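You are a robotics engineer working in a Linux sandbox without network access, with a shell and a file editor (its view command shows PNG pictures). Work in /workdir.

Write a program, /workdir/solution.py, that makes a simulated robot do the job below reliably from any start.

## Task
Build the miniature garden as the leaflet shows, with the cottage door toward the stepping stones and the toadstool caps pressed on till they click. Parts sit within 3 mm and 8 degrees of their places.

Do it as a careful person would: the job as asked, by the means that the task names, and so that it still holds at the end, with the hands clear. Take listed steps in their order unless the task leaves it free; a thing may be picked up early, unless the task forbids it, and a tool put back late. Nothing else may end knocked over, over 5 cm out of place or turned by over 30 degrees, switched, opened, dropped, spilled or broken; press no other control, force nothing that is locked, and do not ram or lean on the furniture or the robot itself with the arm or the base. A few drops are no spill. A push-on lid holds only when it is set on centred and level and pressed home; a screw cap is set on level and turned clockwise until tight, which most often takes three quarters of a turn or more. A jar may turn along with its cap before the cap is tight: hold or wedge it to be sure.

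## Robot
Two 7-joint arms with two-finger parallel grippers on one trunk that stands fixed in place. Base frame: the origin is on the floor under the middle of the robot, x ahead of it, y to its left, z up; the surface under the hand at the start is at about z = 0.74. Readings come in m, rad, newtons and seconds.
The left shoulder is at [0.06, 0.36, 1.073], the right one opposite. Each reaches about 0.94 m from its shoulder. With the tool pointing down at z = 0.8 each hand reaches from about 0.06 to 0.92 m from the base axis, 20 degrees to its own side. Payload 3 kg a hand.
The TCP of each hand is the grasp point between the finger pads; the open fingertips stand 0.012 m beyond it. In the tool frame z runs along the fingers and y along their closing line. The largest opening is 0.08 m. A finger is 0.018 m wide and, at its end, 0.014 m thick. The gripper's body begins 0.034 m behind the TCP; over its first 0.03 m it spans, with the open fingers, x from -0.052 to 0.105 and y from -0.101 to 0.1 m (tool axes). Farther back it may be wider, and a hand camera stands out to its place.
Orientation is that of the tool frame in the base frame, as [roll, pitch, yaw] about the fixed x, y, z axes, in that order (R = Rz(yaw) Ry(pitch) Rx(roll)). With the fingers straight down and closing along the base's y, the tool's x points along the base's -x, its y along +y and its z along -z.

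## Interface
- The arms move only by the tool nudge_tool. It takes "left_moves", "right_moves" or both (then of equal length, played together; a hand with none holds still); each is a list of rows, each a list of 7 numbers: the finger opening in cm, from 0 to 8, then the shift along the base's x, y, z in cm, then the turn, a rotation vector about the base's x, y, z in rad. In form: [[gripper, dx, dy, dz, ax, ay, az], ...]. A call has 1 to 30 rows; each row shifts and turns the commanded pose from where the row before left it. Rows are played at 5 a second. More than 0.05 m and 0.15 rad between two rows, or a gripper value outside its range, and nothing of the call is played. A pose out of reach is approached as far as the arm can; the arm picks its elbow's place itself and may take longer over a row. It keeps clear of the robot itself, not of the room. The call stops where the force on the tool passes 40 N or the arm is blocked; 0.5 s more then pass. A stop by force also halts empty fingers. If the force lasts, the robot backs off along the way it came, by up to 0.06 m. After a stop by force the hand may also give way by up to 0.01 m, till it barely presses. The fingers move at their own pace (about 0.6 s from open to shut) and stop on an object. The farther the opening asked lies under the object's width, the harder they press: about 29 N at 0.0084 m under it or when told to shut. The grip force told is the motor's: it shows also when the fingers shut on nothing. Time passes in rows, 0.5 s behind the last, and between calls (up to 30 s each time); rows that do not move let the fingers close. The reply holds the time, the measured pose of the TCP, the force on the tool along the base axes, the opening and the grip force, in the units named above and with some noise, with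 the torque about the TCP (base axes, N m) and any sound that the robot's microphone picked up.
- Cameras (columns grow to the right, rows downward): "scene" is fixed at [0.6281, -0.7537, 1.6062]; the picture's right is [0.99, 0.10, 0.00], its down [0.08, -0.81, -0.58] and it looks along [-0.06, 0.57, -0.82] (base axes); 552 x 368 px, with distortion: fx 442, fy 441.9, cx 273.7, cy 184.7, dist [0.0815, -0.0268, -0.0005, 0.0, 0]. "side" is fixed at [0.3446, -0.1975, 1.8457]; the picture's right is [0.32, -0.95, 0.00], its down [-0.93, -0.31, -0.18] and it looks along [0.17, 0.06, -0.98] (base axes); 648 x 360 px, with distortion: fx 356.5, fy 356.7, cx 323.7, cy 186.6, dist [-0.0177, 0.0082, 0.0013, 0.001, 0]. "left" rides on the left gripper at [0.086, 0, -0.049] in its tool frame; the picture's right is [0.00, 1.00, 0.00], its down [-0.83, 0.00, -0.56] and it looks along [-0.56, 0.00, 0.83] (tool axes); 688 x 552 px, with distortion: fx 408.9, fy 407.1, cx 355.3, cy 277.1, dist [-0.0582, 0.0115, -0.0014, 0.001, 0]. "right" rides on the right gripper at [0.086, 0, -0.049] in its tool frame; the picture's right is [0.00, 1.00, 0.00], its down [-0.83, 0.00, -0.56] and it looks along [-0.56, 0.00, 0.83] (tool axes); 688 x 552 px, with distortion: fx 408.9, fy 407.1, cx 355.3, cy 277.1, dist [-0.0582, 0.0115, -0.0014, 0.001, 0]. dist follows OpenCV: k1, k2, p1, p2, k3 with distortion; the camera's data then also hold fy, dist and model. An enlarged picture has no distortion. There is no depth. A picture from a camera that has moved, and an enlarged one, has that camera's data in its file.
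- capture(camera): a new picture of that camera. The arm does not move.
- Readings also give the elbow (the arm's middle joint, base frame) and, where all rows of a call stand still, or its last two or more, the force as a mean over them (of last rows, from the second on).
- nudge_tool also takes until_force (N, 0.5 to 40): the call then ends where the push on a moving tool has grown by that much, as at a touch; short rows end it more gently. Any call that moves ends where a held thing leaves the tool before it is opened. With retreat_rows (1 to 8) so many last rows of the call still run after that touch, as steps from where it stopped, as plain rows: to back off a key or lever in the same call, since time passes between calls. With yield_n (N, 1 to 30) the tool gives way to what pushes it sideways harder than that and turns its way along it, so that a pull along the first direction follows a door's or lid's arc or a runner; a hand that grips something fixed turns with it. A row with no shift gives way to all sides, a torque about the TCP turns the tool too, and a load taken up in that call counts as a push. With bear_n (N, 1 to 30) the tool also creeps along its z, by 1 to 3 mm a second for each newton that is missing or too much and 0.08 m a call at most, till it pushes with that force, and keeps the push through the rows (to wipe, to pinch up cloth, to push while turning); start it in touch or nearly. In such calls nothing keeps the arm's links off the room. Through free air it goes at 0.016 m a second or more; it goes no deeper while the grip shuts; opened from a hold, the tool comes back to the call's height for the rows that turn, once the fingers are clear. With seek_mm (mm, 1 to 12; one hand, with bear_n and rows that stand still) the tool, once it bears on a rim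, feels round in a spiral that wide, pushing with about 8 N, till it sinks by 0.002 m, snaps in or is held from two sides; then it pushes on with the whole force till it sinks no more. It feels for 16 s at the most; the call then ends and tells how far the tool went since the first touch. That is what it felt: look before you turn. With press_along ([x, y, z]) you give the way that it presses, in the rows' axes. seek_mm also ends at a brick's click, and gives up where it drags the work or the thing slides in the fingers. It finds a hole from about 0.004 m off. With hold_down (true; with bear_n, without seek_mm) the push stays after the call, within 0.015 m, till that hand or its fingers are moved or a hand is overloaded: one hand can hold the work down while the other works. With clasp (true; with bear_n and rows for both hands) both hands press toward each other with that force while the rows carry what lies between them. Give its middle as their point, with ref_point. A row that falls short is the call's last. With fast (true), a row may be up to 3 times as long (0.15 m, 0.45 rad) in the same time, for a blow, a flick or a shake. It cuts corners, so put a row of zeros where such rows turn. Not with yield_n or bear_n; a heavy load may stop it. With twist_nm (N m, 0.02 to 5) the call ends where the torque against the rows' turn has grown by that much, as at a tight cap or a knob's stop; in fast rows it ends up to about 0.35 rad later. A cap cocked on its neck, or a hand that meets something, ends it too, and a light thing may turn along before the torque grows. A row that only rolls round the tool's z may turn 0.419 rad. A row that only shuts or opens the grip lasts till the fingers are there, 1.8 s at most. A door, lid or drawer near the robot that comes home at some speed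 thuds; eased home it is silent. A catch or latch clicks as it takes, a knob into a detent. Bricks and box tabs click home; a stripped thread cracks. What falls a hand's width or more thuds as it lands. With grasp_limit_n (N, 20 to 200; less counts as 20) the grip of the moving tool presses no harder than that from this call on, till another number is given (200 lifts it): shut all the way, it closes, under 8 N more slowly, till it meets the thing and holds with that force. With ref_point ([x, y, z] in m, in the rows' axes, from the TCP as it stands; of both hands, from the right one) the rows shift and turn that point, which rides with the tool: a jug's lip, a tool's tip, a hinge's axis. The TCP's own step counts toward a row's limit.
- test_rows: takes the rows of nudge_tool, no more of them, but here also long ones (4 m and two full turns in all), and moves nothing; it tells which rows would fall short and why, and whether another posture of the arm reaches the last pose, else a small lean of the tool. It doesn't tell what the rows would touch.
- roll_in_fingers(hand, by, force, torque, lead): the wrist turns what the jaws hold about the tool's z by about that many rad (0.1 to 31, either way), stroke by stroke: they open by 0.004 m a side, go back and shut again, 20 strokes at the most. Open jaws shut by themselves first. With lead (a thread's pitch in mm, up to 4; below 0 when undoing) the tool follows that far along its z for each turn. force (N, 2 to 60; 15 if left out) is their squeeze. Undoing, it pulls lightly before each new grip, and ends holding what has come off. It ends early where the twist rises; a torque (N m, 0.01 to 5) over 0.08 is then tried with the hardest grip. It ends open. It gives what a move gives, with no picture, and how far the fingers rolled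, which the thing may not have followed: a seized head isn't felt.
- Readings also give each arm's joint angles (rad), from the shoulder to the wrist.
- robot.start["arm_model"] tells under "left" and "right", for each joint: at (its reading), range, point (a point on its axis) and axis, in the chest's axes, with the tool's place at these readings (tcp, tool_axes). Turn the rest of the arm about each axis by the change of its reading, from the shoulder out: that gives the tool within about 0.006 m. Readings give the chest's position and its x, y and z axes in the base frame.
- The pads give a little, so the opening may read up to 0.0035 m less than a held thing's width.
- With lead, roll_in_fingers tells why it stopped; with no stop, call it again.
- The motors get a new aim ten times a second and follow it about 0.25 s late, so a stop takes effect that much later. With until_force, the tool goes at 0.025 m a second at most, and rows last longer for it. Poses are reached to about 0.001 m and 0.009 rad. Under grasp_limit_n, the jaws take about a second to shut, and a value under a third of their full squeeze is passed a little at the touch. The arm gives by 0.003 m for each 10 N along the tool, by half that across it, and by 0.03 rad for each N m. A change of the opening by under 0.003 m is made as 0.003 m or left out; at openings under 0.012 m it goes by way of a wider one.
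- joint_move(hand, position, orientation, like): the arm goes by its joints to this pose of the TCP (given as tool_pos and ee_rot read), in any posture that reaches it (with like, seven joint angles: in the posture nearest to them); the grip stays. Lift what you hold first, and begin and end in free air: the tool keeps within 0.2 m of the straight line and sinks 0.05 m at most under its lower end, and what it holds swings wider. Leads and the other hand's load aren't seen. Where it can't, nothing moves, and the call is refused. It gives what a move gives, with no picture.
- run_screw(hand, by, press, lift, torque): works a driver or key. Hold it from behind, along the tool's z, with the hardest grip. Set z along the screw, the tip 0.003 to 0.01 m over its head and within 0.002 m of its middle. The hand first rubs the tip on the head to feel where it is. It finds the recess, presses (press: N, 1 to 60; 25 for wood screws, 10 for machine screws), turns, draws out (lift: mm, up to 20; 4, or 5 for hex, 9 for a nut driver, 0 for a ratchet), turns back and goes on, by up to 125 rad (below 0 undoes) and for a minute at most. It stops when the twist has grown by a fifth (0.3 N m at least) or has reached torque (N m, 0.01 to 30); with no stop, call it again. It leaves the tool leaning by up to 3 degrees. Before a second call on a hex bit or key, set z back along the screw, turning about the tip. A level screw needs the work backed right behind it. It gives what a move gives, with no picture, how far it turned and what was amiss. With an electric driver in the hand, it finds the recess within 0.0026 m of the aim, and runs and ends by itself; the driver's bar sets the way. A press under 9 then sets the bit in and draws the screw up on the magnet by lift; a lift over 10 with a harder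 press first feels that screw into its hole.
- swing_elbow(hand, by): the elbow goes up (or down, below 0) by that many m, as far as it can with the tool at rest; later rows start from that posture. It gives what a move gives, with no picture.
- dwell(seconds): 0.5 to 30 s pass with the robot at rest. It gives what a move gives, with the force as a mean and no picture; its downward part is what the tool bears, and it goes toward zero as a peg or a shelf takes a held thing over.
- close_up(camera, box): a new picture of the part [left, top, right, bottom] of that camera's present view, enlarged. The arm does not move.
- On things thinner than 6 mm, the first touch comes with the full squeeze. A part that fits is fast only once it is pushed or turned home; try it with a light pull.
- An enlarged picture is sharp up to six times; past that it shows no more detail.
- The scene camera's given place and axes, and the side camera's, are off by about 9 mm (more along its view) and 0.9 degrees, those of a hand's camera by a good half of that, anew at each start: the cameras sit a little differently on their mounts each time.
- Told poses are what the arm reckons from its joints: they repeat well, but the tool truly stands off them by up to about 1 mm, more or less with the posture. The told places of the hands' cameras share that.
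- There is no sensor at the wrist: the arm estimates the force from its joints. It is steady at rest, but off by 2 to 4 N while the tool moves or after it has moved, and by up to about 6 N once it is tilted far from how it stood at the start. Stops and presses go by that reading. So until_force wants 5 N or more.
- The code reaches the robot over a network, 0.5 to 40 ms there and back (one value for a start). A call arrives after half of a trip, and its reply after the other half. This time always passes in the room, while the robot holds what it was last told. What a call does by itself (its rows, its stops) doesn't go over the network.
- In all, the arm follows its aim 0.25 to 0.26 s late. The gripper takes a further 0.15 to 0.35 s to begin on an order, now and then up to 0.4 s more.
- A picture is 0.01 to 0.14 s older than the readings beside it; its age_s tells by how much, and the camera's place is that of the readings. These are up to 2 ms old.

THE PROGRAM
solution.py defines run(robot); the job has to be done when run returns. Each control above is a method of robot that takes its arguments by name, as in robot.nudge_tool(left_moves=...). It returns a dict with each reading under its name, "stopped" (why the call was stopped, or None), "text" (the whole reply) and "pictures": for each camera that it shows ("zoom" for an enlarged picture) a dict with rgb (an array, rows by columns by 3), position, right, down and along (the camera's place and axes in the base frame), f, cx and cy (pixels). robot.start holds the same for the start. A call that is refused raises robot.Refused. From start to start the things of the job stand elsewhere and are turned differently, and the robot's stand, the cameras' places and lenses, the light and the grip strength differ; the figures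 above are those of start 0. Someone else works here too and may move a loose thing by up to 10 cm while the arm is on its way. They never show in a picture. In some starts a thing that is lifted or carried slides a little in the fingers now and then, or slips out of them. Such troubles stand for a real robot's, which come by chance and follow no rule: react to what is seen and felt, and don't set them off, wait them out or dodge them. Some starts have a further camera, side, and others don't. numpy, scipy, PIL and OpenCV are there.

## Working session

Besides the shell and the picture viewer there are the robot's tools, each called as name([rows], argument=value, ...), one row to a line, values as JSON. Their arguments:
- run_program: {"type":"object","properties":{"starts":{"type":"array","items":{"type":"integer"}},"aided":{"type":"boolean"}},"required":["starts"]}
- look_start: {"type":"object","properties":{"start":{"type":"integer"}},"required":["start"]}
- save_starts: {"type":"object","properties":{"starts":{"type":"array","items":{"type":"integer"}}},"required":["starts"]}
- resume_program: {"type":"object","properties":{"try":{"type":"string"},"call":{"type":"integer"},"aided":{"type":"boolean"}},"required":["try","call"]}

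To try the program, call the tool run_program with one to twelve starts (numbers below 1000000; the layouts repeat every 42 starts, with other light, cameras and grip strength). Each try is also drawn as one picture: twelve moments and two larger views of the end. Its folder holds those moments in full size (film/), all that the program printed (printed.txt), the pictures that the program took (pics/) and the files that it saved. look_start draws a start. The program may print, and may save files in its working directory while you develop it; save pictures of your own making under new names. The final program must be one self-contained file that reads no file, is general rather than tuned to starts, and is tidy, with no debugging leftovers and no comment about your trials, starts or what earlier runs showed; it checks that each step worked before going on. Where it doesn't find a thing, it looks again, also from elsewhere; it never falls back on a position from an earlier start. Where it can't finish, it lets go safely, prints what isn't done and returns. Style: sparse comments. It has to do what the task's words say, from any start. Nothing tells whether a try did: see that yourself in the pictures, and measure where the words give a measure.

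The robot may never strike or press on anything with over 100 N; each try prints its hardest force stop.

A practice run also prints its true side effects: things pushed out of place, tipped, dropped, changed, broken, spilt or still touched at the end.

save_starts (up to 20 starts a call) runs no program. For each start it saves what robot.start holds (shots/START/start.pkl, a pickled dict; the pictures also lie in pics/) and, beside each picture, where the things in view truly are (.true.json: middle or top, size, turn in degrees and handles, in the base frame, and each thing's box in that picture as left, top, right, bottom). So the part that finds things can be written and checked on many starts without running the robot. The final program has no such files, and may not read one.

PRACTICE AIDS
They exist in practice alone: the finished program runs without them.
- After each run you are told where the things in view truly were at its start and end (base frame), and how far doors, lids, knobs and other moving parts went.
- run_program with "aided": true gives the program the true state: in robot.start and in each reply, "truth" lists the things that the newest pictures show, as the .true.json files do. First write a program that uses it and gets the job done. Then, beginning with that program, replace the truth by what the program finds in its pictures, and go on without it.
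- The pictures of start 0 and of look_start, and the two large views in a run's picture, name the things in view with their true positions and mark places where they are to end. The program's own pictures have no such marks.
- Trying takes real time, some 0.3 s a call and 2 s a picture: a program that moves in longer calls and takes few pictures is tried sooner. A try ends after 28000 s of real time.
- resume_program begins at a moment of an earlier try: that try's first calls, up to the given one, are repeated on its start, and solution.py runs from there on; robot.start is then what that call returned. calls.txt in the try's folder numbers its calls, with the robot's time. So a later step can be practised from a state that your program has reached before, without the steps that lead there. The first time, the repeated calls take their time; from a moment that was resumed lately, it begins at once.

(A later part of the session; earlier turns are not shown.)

run_program(starts=[15,16,42,48,49,54,46,50,51,52,53,61], aided=true)

```text
start 15: the program ran to its end; ended at 729 s after 329 calls; force stops 0; side effects: none; picture: runs/016_start15/film.png
truly, at the start (base frame, m): garden base middle [0.593, 0.02, 0.752], turned 100.0 degrees; cottage middle [0.422, 0.349, 0.766], turned 174.0 degrees; footbridge middle [0.871, -0.247, 0.758], turned 35.0 degrees; picket fence middle [0.751, 0.022, 0.758], turned -179.0 degrees; picket fence middle [0.395, 0.001, 0.758], turned -120.0 degrees; fir trunk middle [0.538, 0.208, 0.774], turned -94.0 degrees; toadstool stem middle [0.681, -0.3, 0.757], turned -30.0 degrees; toadstool stem middle [0.575, -0.375, 0.757], turned -114.0 degrees; lamp post middle [0.724, 0.325, 0.773], turned -103.0 degrees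; cottage roof middle [0.856, 0.348, 0.755], turned 66.0 degrees; chimney middle [0.363, 0.155, 0.759], turned 132.0 degrees; lower fir tier middle [0.591, 0.295, 0.752], turned -166.0 degrees; fir top middle [0.7, 0.211, 0.761], turned -47.0 degrees; toadstool cap middle [0.746, -0.164, 0.749], turned 49.0 degrees; toadstool cap middle [0.499, -0.272, 0.749], turned -104.0 degrees; plant cup middle [0.635, 0.502, 0.773], turned -90.0 degrees
truly, at the end (base frame, m): garden base middle [0.594, 0.02, 0.752], turned 100.0 degrees; cottage middle [0.557, -0.007, 0.776], turned 99.0 degrees; footbridge middle [0.627, 0.061, 0.768], turned 99.0 degrees; picket fence middle [0.513, 0.099, 0.768], turned 100.0 degrees; picket fence middle [0.674, -0.056, 0.768], turned 100.0 degrees; fir trunk middle [0.565, -0.081, 0.784], turned -116.0 degrees; toadstool stem middle [0.624, -0.068, 0.767], turned 109.0 degrees; toadstool stem middle [0.562, 0.073, 0.767], turned 41.0 degrees; lamp post middle [0.596, 0.125, 0.783], turned -80.0 degrees; cottage roof middle [0.558, -0.007, 0.81], turned 99.0 degrees; chimney middle [0.558, -0.007, 0.829], turned -172.0 degrees; lower fir tier middle [0.565, -0.082, 0.792], turned 150.0 degrees; fir top middle [0.565, -0.081, 0.825], turned -59.0 degrees; toadstool cap middle [0.624, -0.068, 0.788], turned 43.0 degrees; toadstool cap middle [0.562, 0.073, 0.788], turned -109.0 degrees; plant cup middle [0.635, 0.502, 0.773], turned -90.0 degrees
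The garden is built.
VERDICT ok 0 [1.9 0.  2. ]
real time 1415 cpu 191

start 16: the program ran to its end; ended at 851 s after 374 calls; force stops 0; side effects: none; picture: runs/016_start16/film.png
truly, at the start (base frame, m): garden base middle [0.536, 0.016, 0.752], turned -170.0 degrees; cottage middle [0.69, 0.351, 0.766], turned 116.0 degrees; footbridge middle [0.785, -0.259, 0.758], turned 1.0 degrees; picket fence middle [0.724, -0.093, 0.758], turned 59.0 degrees; picket fence middle [0.554, -0.319, 0.758], turned 125.0 degrees; fir trunk middle [0.628, 0.181, 0.774], turned -79.0 degrees; toadstool stem middle [0.49, -0.186, 0.757], turned 34.0 degrees; toadstool stem middle [0.614, -0.163, 0.757], turned 57.0 degrees; lamp post middle [0.706, 0.212, 0.773], turned -110.0 degrees; cottage roof middle [0.78, 0.054, 0.755], turned 126.0 degrees; chimney middle [0.605, 0.395, 0.759], turned -139.0 degrees; lower fir tier middle [0.806, 0.295, 0.752], turned -103.0 degrees; fir top middle [0.497, 0.177, 0.761], turned 50.0 degrees; toadstool cap middle [0.562, -0.148, 0.749], turned 3.0 degrees; toadstool cap middle [0.81, -0.04, 0.749], turned -79.0 degrees; spout middle [0.61, 0.445, 0.754], turned -90.0 degrees
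truly, at the end (base frame, m): garden base middle [0.536, 0.016, 0.752], turned -170.0 degrees; cottage middle [0.563, -0.019, 0.776], turned -169.0 degrees; footbridge middle [0.495, 0.049, 0.768], turned 10.0 degrees; picket fence middle [0.457, -0.065, 0.768], turned -169.0 degrees; picket fence middle [0.61, 0.097, 0.768], turned -169.0 degrees; fir trunk middle [0.637, -0.011, 0.784], turned -88.0 degrees; toadstool stem middle [0.483, -0.016, 0.767], turned -115.0 degrees; toadstool stem middle [0.624, 0.047, 0.767], turned -17.0 degrees; lamp post middle [0.43, 0.017, 0.783], turned -170.0 degrees; cottage roof middle [0.564, -0.02, 0.81], turned 11.0 degrees; chimney middle [0.564, -0.02, 0.829], turned -79.0 degrees; lower fir tier middle [0.637, -0.012, 0.792], turned -139.0 degrees; fir top middle [0.637, -0.011, 0.825], turned 41.0 degrees; toadstool cap middle [0.624, 0.047, 0.788], turned 34.0 degrees; toadstool cap middle [0.483, -0.016, 0.788], turned -114.0 degrees; plant cup middle [0.685, 0.452, 0.773], turned -90.0 degrees
Trying again: the left arm was stopped: stopped in row 7 (left hand): the held thing left the tool; the commanded pose is now the measured one.
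Trying again: the left arm was stopped: stopped in row 11 (left hand): the held thing left the tool; the commanded pose is now the measured one.
Trying again: the chimney is not where it was.
The garden is built.
VERDICT ok 0 [1.4 0.  1. ]
real time 1465 cpu 189

start 42: the program ran to its end; ended at 688 s after 324 calls; force stops 0; side effects: none; picture: runs/016_start42/film.png
truly, at the start (base frame, m): garden base middle [0.564, -0.077, 0.752], turned -172.0 degrees; cottage middle [0.629, 0.252, 0.766], turned -146.0 degrees; footbridge middle [0.746, -0.201, 0.758], turned 96.0 degrees; picket fence middle [0.909, -0.34, 0.758], turned 165.0 degrees; picket fence middle [0.765, -0.311, 0.758], turned -11.0 degrees; fir trunk middle [0.574, 0.054, 0.774], turned -117.0 degrees; toadstool stem middle [0.396, -0.145, 0.757], turned -74.0 degrees; toadstool stem middle [0.58, -0.369, 0.757], turned -89.0 degrees; lamp post middle [0.674, 0.113, 0.773], turned -114.0 degrees; cottage roof middle [0.576, 0.155, 0.755], turned 115.0 degrees; chimney middle [0.383, -0.009, 0.759], turned 2.0 degrees; lower fir tier middle [0.819, 0.229, 0.752], turned -128.0 degrees; fir top middle [0.746, 0.041, 0.761], turned 179.0 degrees; toadstool cap middle [0.685, -0.36, 0.749], turned -10.0 degrees; toadstool cap middle [0.678, -0.465, 0.749], turned 117.0 degrees; plant cup middle [0.635, 0.402, 0.773], turned -90.0 degrees
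truly, at the end (base frame, m): garden base middle [0.564, -0.077, 0.752], turned -172.0 degrees; cottage middle [0.589, -0.115, 0.776], turned -172.0 degrees; footbridge middle [0.525, -0.043, 0.768], turned -172.0 degrees; picket fence middle [0.482, -0.155, 0.768], turned 8.0 degrees; picket fence middle [0.643, 0.0, 0.768], turned 8.0 degrees; fir trunk middle [0.664, -0.11, 0.784], turned -130.0 degrees; toadstool stem middle [0.51, -0.107, 0.767], turned -32.0 degrees; toadstool stem middle [0.653, -0.051, 0.767], turned -22.0 degrees; lamp post middle [0.459, -0.072, 0.783], turned -172.0 degrees; cottage roof middle [0.59, -0.115, 0.81], turned 8.0 degrees; chimney middle [0.59, -0.116, 0.829], turned 97.0 degrees; lower fir tier middle [0.664, -0.11, 0.792], turned -142.0 degrees; fir top middle [0.663, -0.11, 0.825], turned 178.0 degrees; toadstool cap middle [0.653, -0.051, 0.788], turned 59.0 degrees; toadstool cap middle [0.51, -0.107, 0.788], turned 155.0 degrees; middle slate middle [0.623, 0.6, 0.745], turned -90.0 degrees
Trying again: the fir top is not where it was.
The garden is built.
VERDICT ok 0 [2.26 0.   1.  ]
real time 1240 cpu 130

start 48: the program ran to its end; ended at 704 s after 322 calls; force stops 0; side effects: none; picture: runs/016_start48/film.png
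truly, at the start (base frame, m): garden base middle [0.649, -0.094, 0.752], turned -167.0 degrees; cottage middle [0.338, 0.127, 0.766], turned 138.0 degrees; footbridge middle [0.588, -0.387, 0.758], turned -57.0 degrees; picket fence middle [0.817, -0.502, 0.758], turned 87.0 degrees; picket fence middle [0.719, -0.297, 0.758], turned 140.0 degrees; fir trunk middle [0.7, 0.099, 0.774], turned -88.0 degrees; toadstool stem middle [0.735, -0.485, 0.757], turned 115.0 degrees; toadstool stem middle [0.582, -0.284, 0.757], turned -69.0 degrees; lamp post middle [0.744, 0.06, 0.773], turned -92.0 degrees; cottage roof middle [0.544, 0.175, 0.755], turned 73.0 degrees; chimney middle [0.755, 0.155, 0.759], turned 103.0 degrees; lower fir tier middle [0.57, 0.072, 0.752], turned 128.0 degrees; fir top middle [0.639, 0.253, 0.761], turned 173.0 degrees; toadstool cap middle [0.454, -0.188, 0.749], turned 12.0 degrees; toadstool cap middle [0.905, -0.319, 0.749], turned -91.0 degrees
truly, at the end (base frame, m): garden base middle [0.649, -0.094, 0.752], turned -167.0 degrees; cottage middle [0.678, -0.129, 0.776], turned -167.0 degrees; footbridge middle [0.607, -0.063, 0.768], turned -167.0 degrees; picket fence middle [0.72, -0.011, 0.768], turned 13.0 degrees; picket fence middle [0.575, -0.178, 0.768], turned -167.0 degrees; fir trunk middle [0.751, -0.117, 0.784], turned -100.0 degrees; toadstool stem middle [0.598, -0.128, 0.767], turned 94.0 degrees; toadstool stem middle [0.736, -0.059, 0.767], turned -96.0 degrees; lamp post middle [0.544, -0.098, 0.783], turned -168.0 degrees; cottage roof middle [0.679, -0.129, 0.81], turned -167.0 degrees; chimney middle [0.679, -0.129, 0.829], turned -167.0 degrees; lower fir tier middle [0.751, -0.117, 0.792], turned 94.0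 degrees; fir top middle [0.75, -0.117, 0.825], turned 133.0 degrees; toadstool cap middle [0.736, -0.059, 0.788], turned 71.0 degrees; toadstool cap middle [0.598, -0.128, 0.788], turned -58.0 degrees; middle slate middle [0.623, 0.6, 0.745], turned -90.0 degrees
Trying again: the toadstool cap was not gripped well.
The garden is built.
VERDICT ok 0 [1.6 0.  1. ]
real time 1284 cpu 158

start 49: the program ran to its end; ended at 808 s after 361 calls; force stops 0; side effects: none; picture: runs/016_start49/film.png
truly, at the start (base frame, m): garden base middle [0.559, -0.055, 0.752], turned 155.0 degrees; cottage middle [0.938, 0.273, 0.766], turned 167.0 degrees; footbridge middle [0.592, -0.26, 0.758], turned 134.0 degrees; picket fence middle [0.737, -0.394, 0.758], turned 123.0 degrees; picket fence middle [0.802, -0.32, 0.758], turned 128.0 degrees; fir trunk middle [0.721, 0.192, 0.774], turned -123.0 degrees; toadstool stem middle [0.928, -0.299, 0.757], turned 161.0 degrees; toadstool stem middle [0.829, -0.38, 0.757], turned -138.0 degrees; lamp post middle [0.654, 0.228, 0.773], turned -103.0 degrees; cottage roof middle [0.617, 0.329, 0.755], turned 85.0 degrees; chimney middle [0.562, 0.357, 0.759], turned 118.0 degrees; lower fir tier middle [0.511, 0.151, 0.752], turned -36.0 degrees; fir top middle [0.458, 0.277, 0.761], turned -110.0 degrees; toadstool cap middle [0.719, -0.468, 0.749], turned -108.0 degrees; toadstool cap middle [0.713, -0.227, 0.749], turned 123.0 degrees
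truly, at the end (base frame, m): garden base middle [0.559, -0.055, 0.752], turned 155.0 degrees; cottage middle [0.561, -0.1, 0.776], turned 155.0 degrees; footbridge middle [0.543, -0.005, 0.768], turned 155.0 degrees; picket fence middle [0.448, -0.077, 0.768], turned 154.0 degrees; picket fence middle [0.666, -0.033, 0.768], turned 155.0 degrees; fir trunk middle [0.625, -0.136, 0.784], turned -157.0 degrees; toadstool stem middle [0.497, -0.051, 0.767], turned 66.0 degrees; toadstool stem middle [0.648, -0.08, 0.767], turned 67.0 degrees; lamp post middle [0.473, 0.007, 0.783], turned -115.0 degrees; cottage roof middle [0.561, -0.1, 0.81], turned -25.0 degrees; chimney middle [0.561, -0.101, 0.829], turned 65.0 degrees; lower fir tier middle [0.625, -0.135, 0.792], turned -55.0 degrees; fir top middle [0.625, -0.136, 0.825], turned -145.0 degrees; toadstool cap middle [0.648, -0.08, 0.788], turned -64.0 degrees; toadstool cap middle [0.497, -0.051, 0.788], turned 108.0 degrees; plant cup middle [0.685, 0.452, 0.773], turned -90.0 degrees
The garden is built.
VERDICT ok 0 [1.58 0.   1.  ]
real time 1414 cpu 148

start 54: the program ran to its end; ended at 854 s after 395 calls; force stops 0; side effects: none; picture: runs/016_start54/film.png
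truly, at the start (base frame, m): garden base middle [0.673, 0.011, 0.752], turned -171.0 degrees; cottage middle [0.936, 0.355, 0.766], turned -135.0 degrees; footbridge middle [0.834, -0.277, 0.758], turned 72.0 degrees; picket fence middle [0.59, -0.312, 0.758], turned -7.0 degrees; picket fence middle [0.947, -0.318, 0.758], turned 170.0 degrees; fir trunk middle [0.835, 0.179, 0.774], turned -119.0 degrees; toadstool stem middle [0.756, 0.188, 0.757], turned -34.0 degrees; toadstool stem middle [0.763, -0.249, 0.757], turned 37.0 degrees; lamp post middle [0.824, 0.294, 0.773], turned -127.0 degrees; cottage roof middle [0.607, 0.167, 0.755], turned 149.0 degrees; chimney middle [0.595, 0.458, 0.759], turned 37.0 degrees; lower fir tier middle [0.754, 0.287, 0.752], turned 71.0 degrees; fir top middle [0.677, 0.419, 0.761], turned -20.0 degrees; toadstool cap middle [0.684, -0.209, 0.749], turned -174.0 degrees; toadstool cap middle [0.759, -0.178, 0.749], turned 96.0 degrees; spout middle [0.66, 0.495, 0.754], turned -90.0 degrees
truly, at the end (base frame, m): garden base middle [0.673, 0.011, 0.752], turned -171.0 degrees; cottage middle [0.699, -0.026, 0.776], turned -171.0 degrees; footbridge middle [0.633, 0.045, 0.768], turned 9.0 degrees; picket fence middle [0.592, -0.069, 0.768], turned 9.0 degrees; picket fence middle [0.75, 0.089, 0.768], turned 9.0 degrees; fir trunk middle [0.774, -0.02, 0.784], turned -136.0 degrees; toadstool stem middle [0.763, 0.04, 0.767], turned -130.0 degrees; toadstool stem middle [0.619, -0.02, 0.767], turned -15.0 degrees; lamp post middle [0.568, 0.015, 0.783], turned -81.0 degrees; cottage roof middle [0.699, -0.026, 0.81], turned 9.0 degrees; chimney middle [0.699, -0.026, 0.829], turned -171.0 degrees; lower fir tier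 middle [0.774, -0.02, 0.792], turned 49.0 degrees; fir top middle [0.773, -0.02, 0.825], turned -131.0 degrees; toadstool cap middle [0.619, -0.02, 0.788], turned -163.0 degrees; toadstool cap middle [0.763, 0.04, 0.788], turned 158.0 degrees; smallest slate middle [0.645, 0.565, 0.745], turned -90.0 degrees
Trying again: the right arm was stopped: stopped in row 13 (right hand): the held thing left the tool; the commanded pose is now the measured one.
The garden is built.
VERDICT ok 0 [1.68 0.   0.  ]
real time 1495 cpu 156

start 46: the program ran to its end; ended at 802 s after 349 calls; force stops 0; side effects: none; picture: runs/016_start46/film.png
truly, at the start (base frame, m): garden base middle [0.599, -0.183, 0.752], turned -88.0 degrees; cottage middle [0.519, 0.103, 0.766], turned -48.0 degrees; footbridge middle [0.414, -0.328, 0.758], turned -90.0 degrees; picket fence middle [0.554, -0.574, 0.758], turned -11.0 degrees; picket fence middle [0.798, -0.477, 0.758], turned 101.0 degrees; fir trunk middle [0.761, -0.076, 0.774], turned -112.0 degrees; toadstool stem middle [0.743, -0.165, 0.757], turned 98.0 degrees; toadstool stem middle [0.748, -0.306, 0.757], turned 78.0 degrees; lamp post middle [0.701, 0.054, 0.773], turned -61.0 degrees; cottage roof middle [0.755, 0.166, 0.755], turned 118.0 degrees; chimney middle [0.618, 0.151, 0.759], turned 56.0 degrees; lower fir tier middle [0.431, -0.054, 0.752], turned 136.0 degrees; fir top middle [0.39, 0.133, 0.761], turned 68.0 degrees; toadstool cap middle [0.582, -0.392, 0.749], turned -11.0 degrees; toadstool cap middle [0.681, -0.444, 0.749], turned 161.0 degrees; spout middle [0.56, 0.295, 0.754], turned -90.0 degrees
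truly, at the end (base frame, m): garden base middle [0.599, -0.183, 0.752], turned -88.0 degrees; cottage middle [0.639, -0.162, 0.776], turned -88.0 degrees; footbridge middle [0.561, -0.22, 0.768], turned -88.0 degrees; picket fence middle [0.531, -0.098, 0.768], turned 92.0 degrees; picket fence middle [0.667, -0.273, 0.768], turned -88.0 degrees; fir trunk middle [0.642, -0.087, 0.784], turned -115.0 degrees; toadstool stem middle [0.623, -0.241, 0.767], turned 22.0 degrees; toadstool stem middle [0.581, -0.091, 0.767], turned 25.0 degrees; lamp post middle [0.582, -0.288, 0.783], turned -88.0 degrees; cottage roof middle [0.639, -0.163, 0.81], turned -88.0 degrees; chimney middle [0.639, -0.163, 0.829], turned 92.0 degrees; lower fir tier middle [0.642, -0.087, 0.792], turned 152.0 degrees; fir top middle [0.642, -0.087, 0.825], turned 51.0 degrees; toadstool cap middle [0.623, -0.241, 0.788], turned 57.0 degrees; toadstool cap middle [0.581, -0.091, 0.788], turned 132.0 degrees; middle slate middle [0.623, 0.5, 0.745], turned -90.0 degrees
Trying again: the right arm was stopped: stopped in row 16 (right hand): the held thing left the tool; the commanded pose is now the measured one.
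The garden is built.
VERDICT ok 0 [1.56 0.   0.  ]
real time 1519 cpu 241

start 50: the program ran to its end; ended at 634 s after 297 calls; force stops 0; side effects: none; picture: runs/016_start50/film.png
truly, at the start (base frame, m): garden base middle [0.578, -0.024, 0.752], turned -82.0 degrees; cottage middle [0.42, 0.353, 0.766], turned -62.0 degrees; footbridge middle [0.528, -0.44, 0.758], turned 96.0 degrees; picket fence middle [0.506, -0.203, 0.758], turned -177.0 degrees; picket fence middle [0.616, -0.23, 0.758], turned 66.0 degrees; fir trunk middle [0.642, 0.164, 0.774], turned -106.0 degrees; toadstool stem middle [0.539, -0.25, 0.757], turned -3.0 degrees; toadstool stem middle [0.715, -0.258, 0.757], turned 51.0 degrees; lamp post middle [0.767, 0.213, 0.773], turned -75.0 degrees; cottage roof middle [0.733, 0.34, 0.755], turned -150.0 degrees; chimney middle [0.559, 0.323, 0.759], turned 94.0 degrees; lower fir tier middle [0.516, 0.244, 0.752], turned 28.0 degrees; fir top middle [0.732, 0.087, 0.761], turned 89.0 degrees; toadstool cap middle [0.751, -0.057, 0.749], turned 30.0 degrees; toadstool cap middle [0.661, -0.33, 0.749], turned 111.0 degrees; plant cup middle [0.635, 0.452, 0.773], turned -90.0 degrees
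truly, at the end (base frame, m): garden base middle [0.578, -0.024, 0.752], turned -82.0 degrees; cottage middle [0.616, 0.001, 0.776], turned -82.0 degrees; footbridge middle [0.543, -0.064, 0.768], turned 98.0 degrees; picket fence middle [0.657, -0.106, 0.768], turned -82.0 degrees; picket fence middle [0.501, 0.053, 0.768], turned 98.0 degrees; fir trunk middle [0.61, 0.075, 0.784], turned -118.0 degrees; toadstool stem middle [0.608, -0.079, 0.767], turned -55.0 degrees; toadstool stem middle [0.551, 0.065, 0.767], turned 84.0 degrees; lamp post middle [0.573, -0.13, 0.783], turned -172.0 degrees; cottage roof middle [0.615, 0.0, 0.81], turned -82.0 degrees; chimney middle [0.615, 0.0, 0.829], turned 8.0 degrees; lower fir tier middle [0.609, 0.074, 0.792], turned 8.0 degrees; fir top middle [0.609, 0.074, 0.825], turned -2.0 degrees; toadstool cap middle [0.551, 0.065, 0.788], turned -27.0 degrees; toadstool cap middle [0.608, -0.079, 0.788], turned 144.0 degrees; plant cup middle [0.635, 0.452, 0.773], turned -90.0 degrees
The garden is built.
VERDICT ok 0 [1.43 0.   0.  ]
real time 1270 cpu 162

start 51: the program ran to its end; ended at 639 s after 296 calls; force stops 0; side effects: none; picture: runs/016_start51/film.png
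truly, at the start (base frame, m): garden base middle [0.515, -0.086, 0.752], turned -75.0 degrees; cottage middle [0.706, 0.013, 0.766], turned 137.0 degrees; footbridge middle [0.701, -0.211, 0.758], turned 125.0 degrees; picket fence middle [0.566, -0.347, 0.758], turned 18.0 degrees; picket fence middle [0.691, -0.453, 0.758], turned -135.0 degrees; fir trunk middle [0.661, 0.101, 0.774], turned -93.0 degrees; toadstool stem middle [0.562, -0.425, 0.757], turned 77.0 degrees; toadstool stem middle [0.644, -0.399, 0.757], turned -162.0 degrees; lamp post middle [0.724, 0.174, 0.773], turned -97.0 degrees; cottage roof middle [0.592, 0.171, 0.755], turned 116.0 degrees; chimney middle [0.501, 0.33, 0.759], turned -112.0 degrees; lower fir tier middle [0.792, 0.225, 0.752], turned 26.0 degrees; fir top middle [0.764, 0.123, 0.761], turned -107.0 degrees; toadstool cap middle [0.548, -0.271, 0.749], turned -75.0 degrees; toadstool cap middle [0.861, -0.339, 0.749], turned -130.0 degrees; plant cup middle [0.635, 0.402, 0.773], turned -90.0 degrees
truly, at the end (base frame, m): garden base middle [0.515, -0.086, 0.752], turned -75.0 degrees; cottage middle [0.549, -0.056, 0.776], turned -76.0 degrees; footbridge middle [0.485, -0.13, 0.768], turned -76.0 degrees; picket fence middle [0.601, -0.158, 0.768], turned 105.0 degrees; picket fence middle [0.429, -0.017, 0.768], turned -75.0 degrees; fir trunk middle [0.535, 0.017, 0.784], turned -108.0 degrees; toadstool stem middle [0.55, -0.137, 0.767], turned 62.0 degrees; toadstool stem middle [0.477, 0.0, 0.767], turned -147.0 degrees; lamp post middle [0.522, -0.192, 0.783], turned -165.0 degrees; cottage roof middle [0.548, -0.056, 0.81], turned 104.0 degrees; chimney middle [0.548, -0.056, 0.829], turned -166.0 degrees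; lower fir tier middle [0.535, 0.017, 0.792], turned -25.0 degrees; fir top middle [0.534, 0.017, 0.825], turned -125.0 degrees; toadstool cap middle [0.477, 0.0, 0.788], turned -160.0 degrees; toadstool cap middle [0.55, -0.137, 0.788], turned -71.0 degrees; middle slate middle [0.623, 0.6, 0.745], turned -90.0 degrees
The garden is built.
VERDICT ok 0 [1.58 0.   1.  ]
real time 1239 cpu 153

start 52: the program ran to its end; ended at 846 s after 414 calls; force stops 0; side effects: none; picture: runs/016_start52/film.png
truly, at the start (base frame, m): garden base middle [0.512, 0.042, 0.752], turned -53.0 degrees; cottage middle [0.751, 0.115, 0.766], turned 149.0 degrees; footbridge middle [0.736, -0.052, 0.758], turned 22.0 degrees; picket fence middle [0.593, -0.338, 0.758], turned -7.0 degrees; picket fence middle [0.754, -0.282, 0.758], turned 105.0 degrees; fir trunk middle [0.72, 0.191, 0.774], turned -123.0 degrees; toadstool stem middle [0.687, 0.098, 0.757], turned 82.0 degrees; toadstool stem middle [0.804, -0.244, 0.757], turned -6.0 degrees; lamp post middle [0.839, 0.2, 0.773], turned -87.0 degrees; cottage roof middle [0.741, 0.292, 0.755], turned -159.0 degrees; chimney middle [0.701, 0.025, 0.759], turned -7.0 degrees; lower fir tier middle [0.647, 0.251, 0.752], turned -97.0 degrees; fir top middle [0.823, -0.012, 0.761], turned 119.0 degrees; toadstool cap middle [0.741, -0.418, 0.749], turned 33.0 degrees; toadstool cap middle [0.717, -0.181, 0.749], turned -24.0 degrees; spout middle [0.61, 0.445, 0.754], turned -90.0 degrees
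truly, at the end (base frame, m): garden base middle [0.512, 0.042, 0.752], turned -53.0 degrees; cottage middle [0.532, 0.082, 0.776], turned -53.0 degrees; footbridge middle [0.501, -0.01, 0.768], turned 127.0 degrees; picket fence middle [0.406, 0.072, 0.768], turned 127.0 degrees; picket fence middle [0.62, 0.007, 0.768], turned 127.0 degrees; fir trunk middle [0.491, 0.144, 0.784], turned -136.0 degrees; toadstool stem middle [0.565, 0.008, 0.767], turned 134.0 degrees; toadstool stem middle [0.442, 0.111, 0.766], turned 99.0 degrees; lamp post middle [0.559, -0.054, 0.783], turned -144.0 degrees; cottage roof middle [0.531, 0.081, 0.81], turned 127.0 degrees; chimney middle [0.531, 0.082, 0.829], turned -53.0 degrees; lower fir tier middle [0.491, 0.144, 0.792], turned -103.0 degrees; fir top middle [0.491, 0.144, 0.825], turned -73.0 degrees; toadstool cap middle [0.446, 0.095, 0.775], turned 28.0 degrees; toadstool cap middle [0.565, 0.008, 0.788], turned 23.0 degrees; plant cup middle [0.685, 0.452, 0.773], turned -90.0 degrees
Trying again: the toadstool stem is not seen in the hand.
A toadstool cap was pressed on, but no click was heard.
The toadstool cap does not sit well.
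A toadstool cap was pressed on, but no click was heard.
The garden is built.
VERDICT ['toadstool stem [ 5.  2. 94.]', 'toadstool cap [12. 24. 40.]'] 2 [1.39 0.   1.  ]
real time 1578 cpu 183

start 53: the program ran to its end; ended at 1027 s after 443 calls; force stops 0; side effects: none; picture: runs/016_start53/film.png
truly, at the start (base frame, m): garden base middle [0.653, -0.109, 0.752], turned -174.0 degrees; cottage middle [0.577, 0.064, 0.766], turned -72.0 degrees; footbridge middle [0.538, -0.471, 0.758], turned -71.0 degrees; picket fence middle [0.641, -0.39, 0.758], turned 68.0 degrees; picket fence middle [0.47, -0.119, 0.758], turned 94.0 degrees; fir trunk middle [0.674, 0.1, 0.774], turned -76.0 degrees; toadstool stem middle [0.712, -0.256, 0.757], turned -88.0 degrees; toadstool stem middle [0.696, -0.351, 0.757], turned -91.0 degrees; lamp post middle [0.624, 0.123, 0.773], turned -123.0 degrees; cottage roof middle [0.624, 0.194, 0.755], turned -115.0 degrees; chimney middle [0.407, 0.083, 0.759], turned -114.0 degrees; lower fir tier middle [0.424, 0.001, 0.752], turned 47.0 degrees; fir top middle [0.605, 0.309, 0.761], turned -164.0 degrees; toadstool cap middle [0.761, -0.425, 0.749], turned 144.0 degrees; toadstool cap middle [0.842, -0.428, 0.749], turned -149.0 degrees; plant cup middle [0.635, 0.402, 0.773], turned -90.0 degrees
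truly, at the end (base frame, m): garden base middle [0.653, -0.109, 0.752], turned -174.0 degrees; cottage middle [0.677, -0.147, 0.776], turned -175.0 degrees; footbridge middle [0.615, -0.072, 0.768], turned -174.0 degrees; picket fence middle [0.569, -0.184, 0.768], turned 6.0 degrees; picket fence middle [0.734, -0.035, 0.768], turned 6.0 degrees; fir trunk middle [0.752, -0.144, 0.784], turned -98.0 degrees; toadstool stem middle [0.598, -0.137, 0.767], turned 73.0 degrees; toadstool stem middle [0.743, -0.085, 0.767], turned -20.0 degrees; lamp post middle [0.548, -0.1, 0.783], turned -174.0 degrees; cottage roof middle [0.677, -0.147, 0.81], turned 5.0 degrees; chimney middle [0.678, -0.147, 0.829], turned -175.0 degrees; lower fir tier middle [0.753, -0.144, 0.792], turned 8.0 degrees; fir top middle [0.753, -0.145, 0.825], turned 56.0 degrees; toadstool cap middle [0.743, -0.085, 0.788], turned -140.0 degrees; toadstool cap middle [0.598, -0.137, 0.788], turned -62.0 degrees; middle slate middle [0.623, 0.6, 0.745], turned -90.0 degrees
Trying again: the toadstool cap is not where it was.
The toadstool cap has left its place.
A toadstool cap was pressed on, but no click was heard.
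The garden is built.
VERDICT ok 0 [2.1 0.  1. ]
real time 1813 cpu 269

start 61: the program ran to its end; ended at 721 s after 349 calls; force stops 0; side effects: none; picture: runs/016_start61/film.png
truly, at the start (base frame, m): garden base middle [0.632, -0.003, 0.752], turned -90.0 degrees; cottage middle [0.63, 0.181, 0.766], turned -94.0 degrees; footbridge middle [0.74, -0.203, 0.758], turned -121.0 degrees; picket fence middle [0.769, -0.093, 0.758], turned 128.0 degrees; picket fence middle [0.895, -0.392, 0.758], turned 13.0 degrees; fir trunk middle [0.801, 0.15, 0.774], turned -110.0 degrees; toadstool stem middle [0.498, 0.056, 0.757], turned -53.0 degrees; toadstool stem middle [0.812, -0.165, 0.757], turned -175.0 degrees; lamp post middle [0.839, 0.118, 0.773], turned -89.0 degrees; cottage roof middle [0.785, -0.016, 0.755], turned -93.0 degrees; chimney middle [0.652, 0.259, 0.759], turned -152.0 degrees; lower fir tier middle [0.528, 0.339, 0.752], turned 180.0 degrees; fir top middle [0.784, 0.101, 0.761], turned 94.0 degrees; toadstool cap middle [0.594, -0.32, 0.749], turned -56.0 degrees; toadstool cap middle [0.667, -0.352, 0.749], turned 4.0 degrees; spout middle [0.61, 0.445, 0.754], turned -90.0 degrees
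truly, at the end (base frame, m): garden base middle [0.632, -0.003, 0.752], turned -90.0 degrees; cottage middle [0.672, 0.017, 0.776], turned -90.0 degrees; footbridge middle [0.591, -0.038, 0.768], turned -90.0 degrees; picket fence middle [0.566, 0.084, 0.768], turned 90.0 degrees; picket fence middle [0.698, -0.096, 0.768], turned 90.0 degrees; fir trunk middle [0.678, 0.091, 0.784], turned -110.0 degrees; toadstool stem middle [0.653, -0.061, 0.767], turned -30.0 degrees; toadstool stem middle [0.618, 0.089, 0.767], turned 134.0 degrees; lamp post middle [0.611, -0.108, 0.783], turned -90.0 degrees; cottage roof middle [0.673, 0.017, 0.81], turned 90.0 degrees; chimney middle [0.673, 0.017, 0.829], turned 90.0 degrees; lower fir tier middle [0.678, 0.091, 0.792], turned 150.0 degrees; fir top middle [0.677, 0.091, 0.825], turned -170.0 degrees; toadstool cap middle [0.618, 0.089, 0.788], turned -101.0 degrees; toadstool cap middle [0.653, -0.061, 0.788], turned 32.0 degrees; smallest slate middle [0.595, 0.515, 0.745], turned -90.0 degrees
Trying again: the toadstool cap was not gripped well.
The picket fence does not sit well.
The garden is built.
VERDICT ok 0 [1.41 0.   0.  ]
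real time 1394 cpu 161
```

```bash
cd /workdir; ls; wc -l src/*.py; ls runs | tail -20
```

```text
dev
pics
runs
shots
solution.py
src
start0
   141 src/a_geom.py
   173 src/b_kit.py
   234 src/c_view.py
   314 src/d_arm.py
   208 src/e_plan.py
   251 src/f_find.py
   169 src/g_world.py
   547 src/h_job.py
  2037 total
014_start5
014_start7
015_start13
015_start14
015_start15
015_start17
015_start2
015_start5
016_start15
016_start16
016_start42
016_start46
016_start48
016_start49
016_start50
016_start51
016_start52
016_start53
016_start54
016_start61
```

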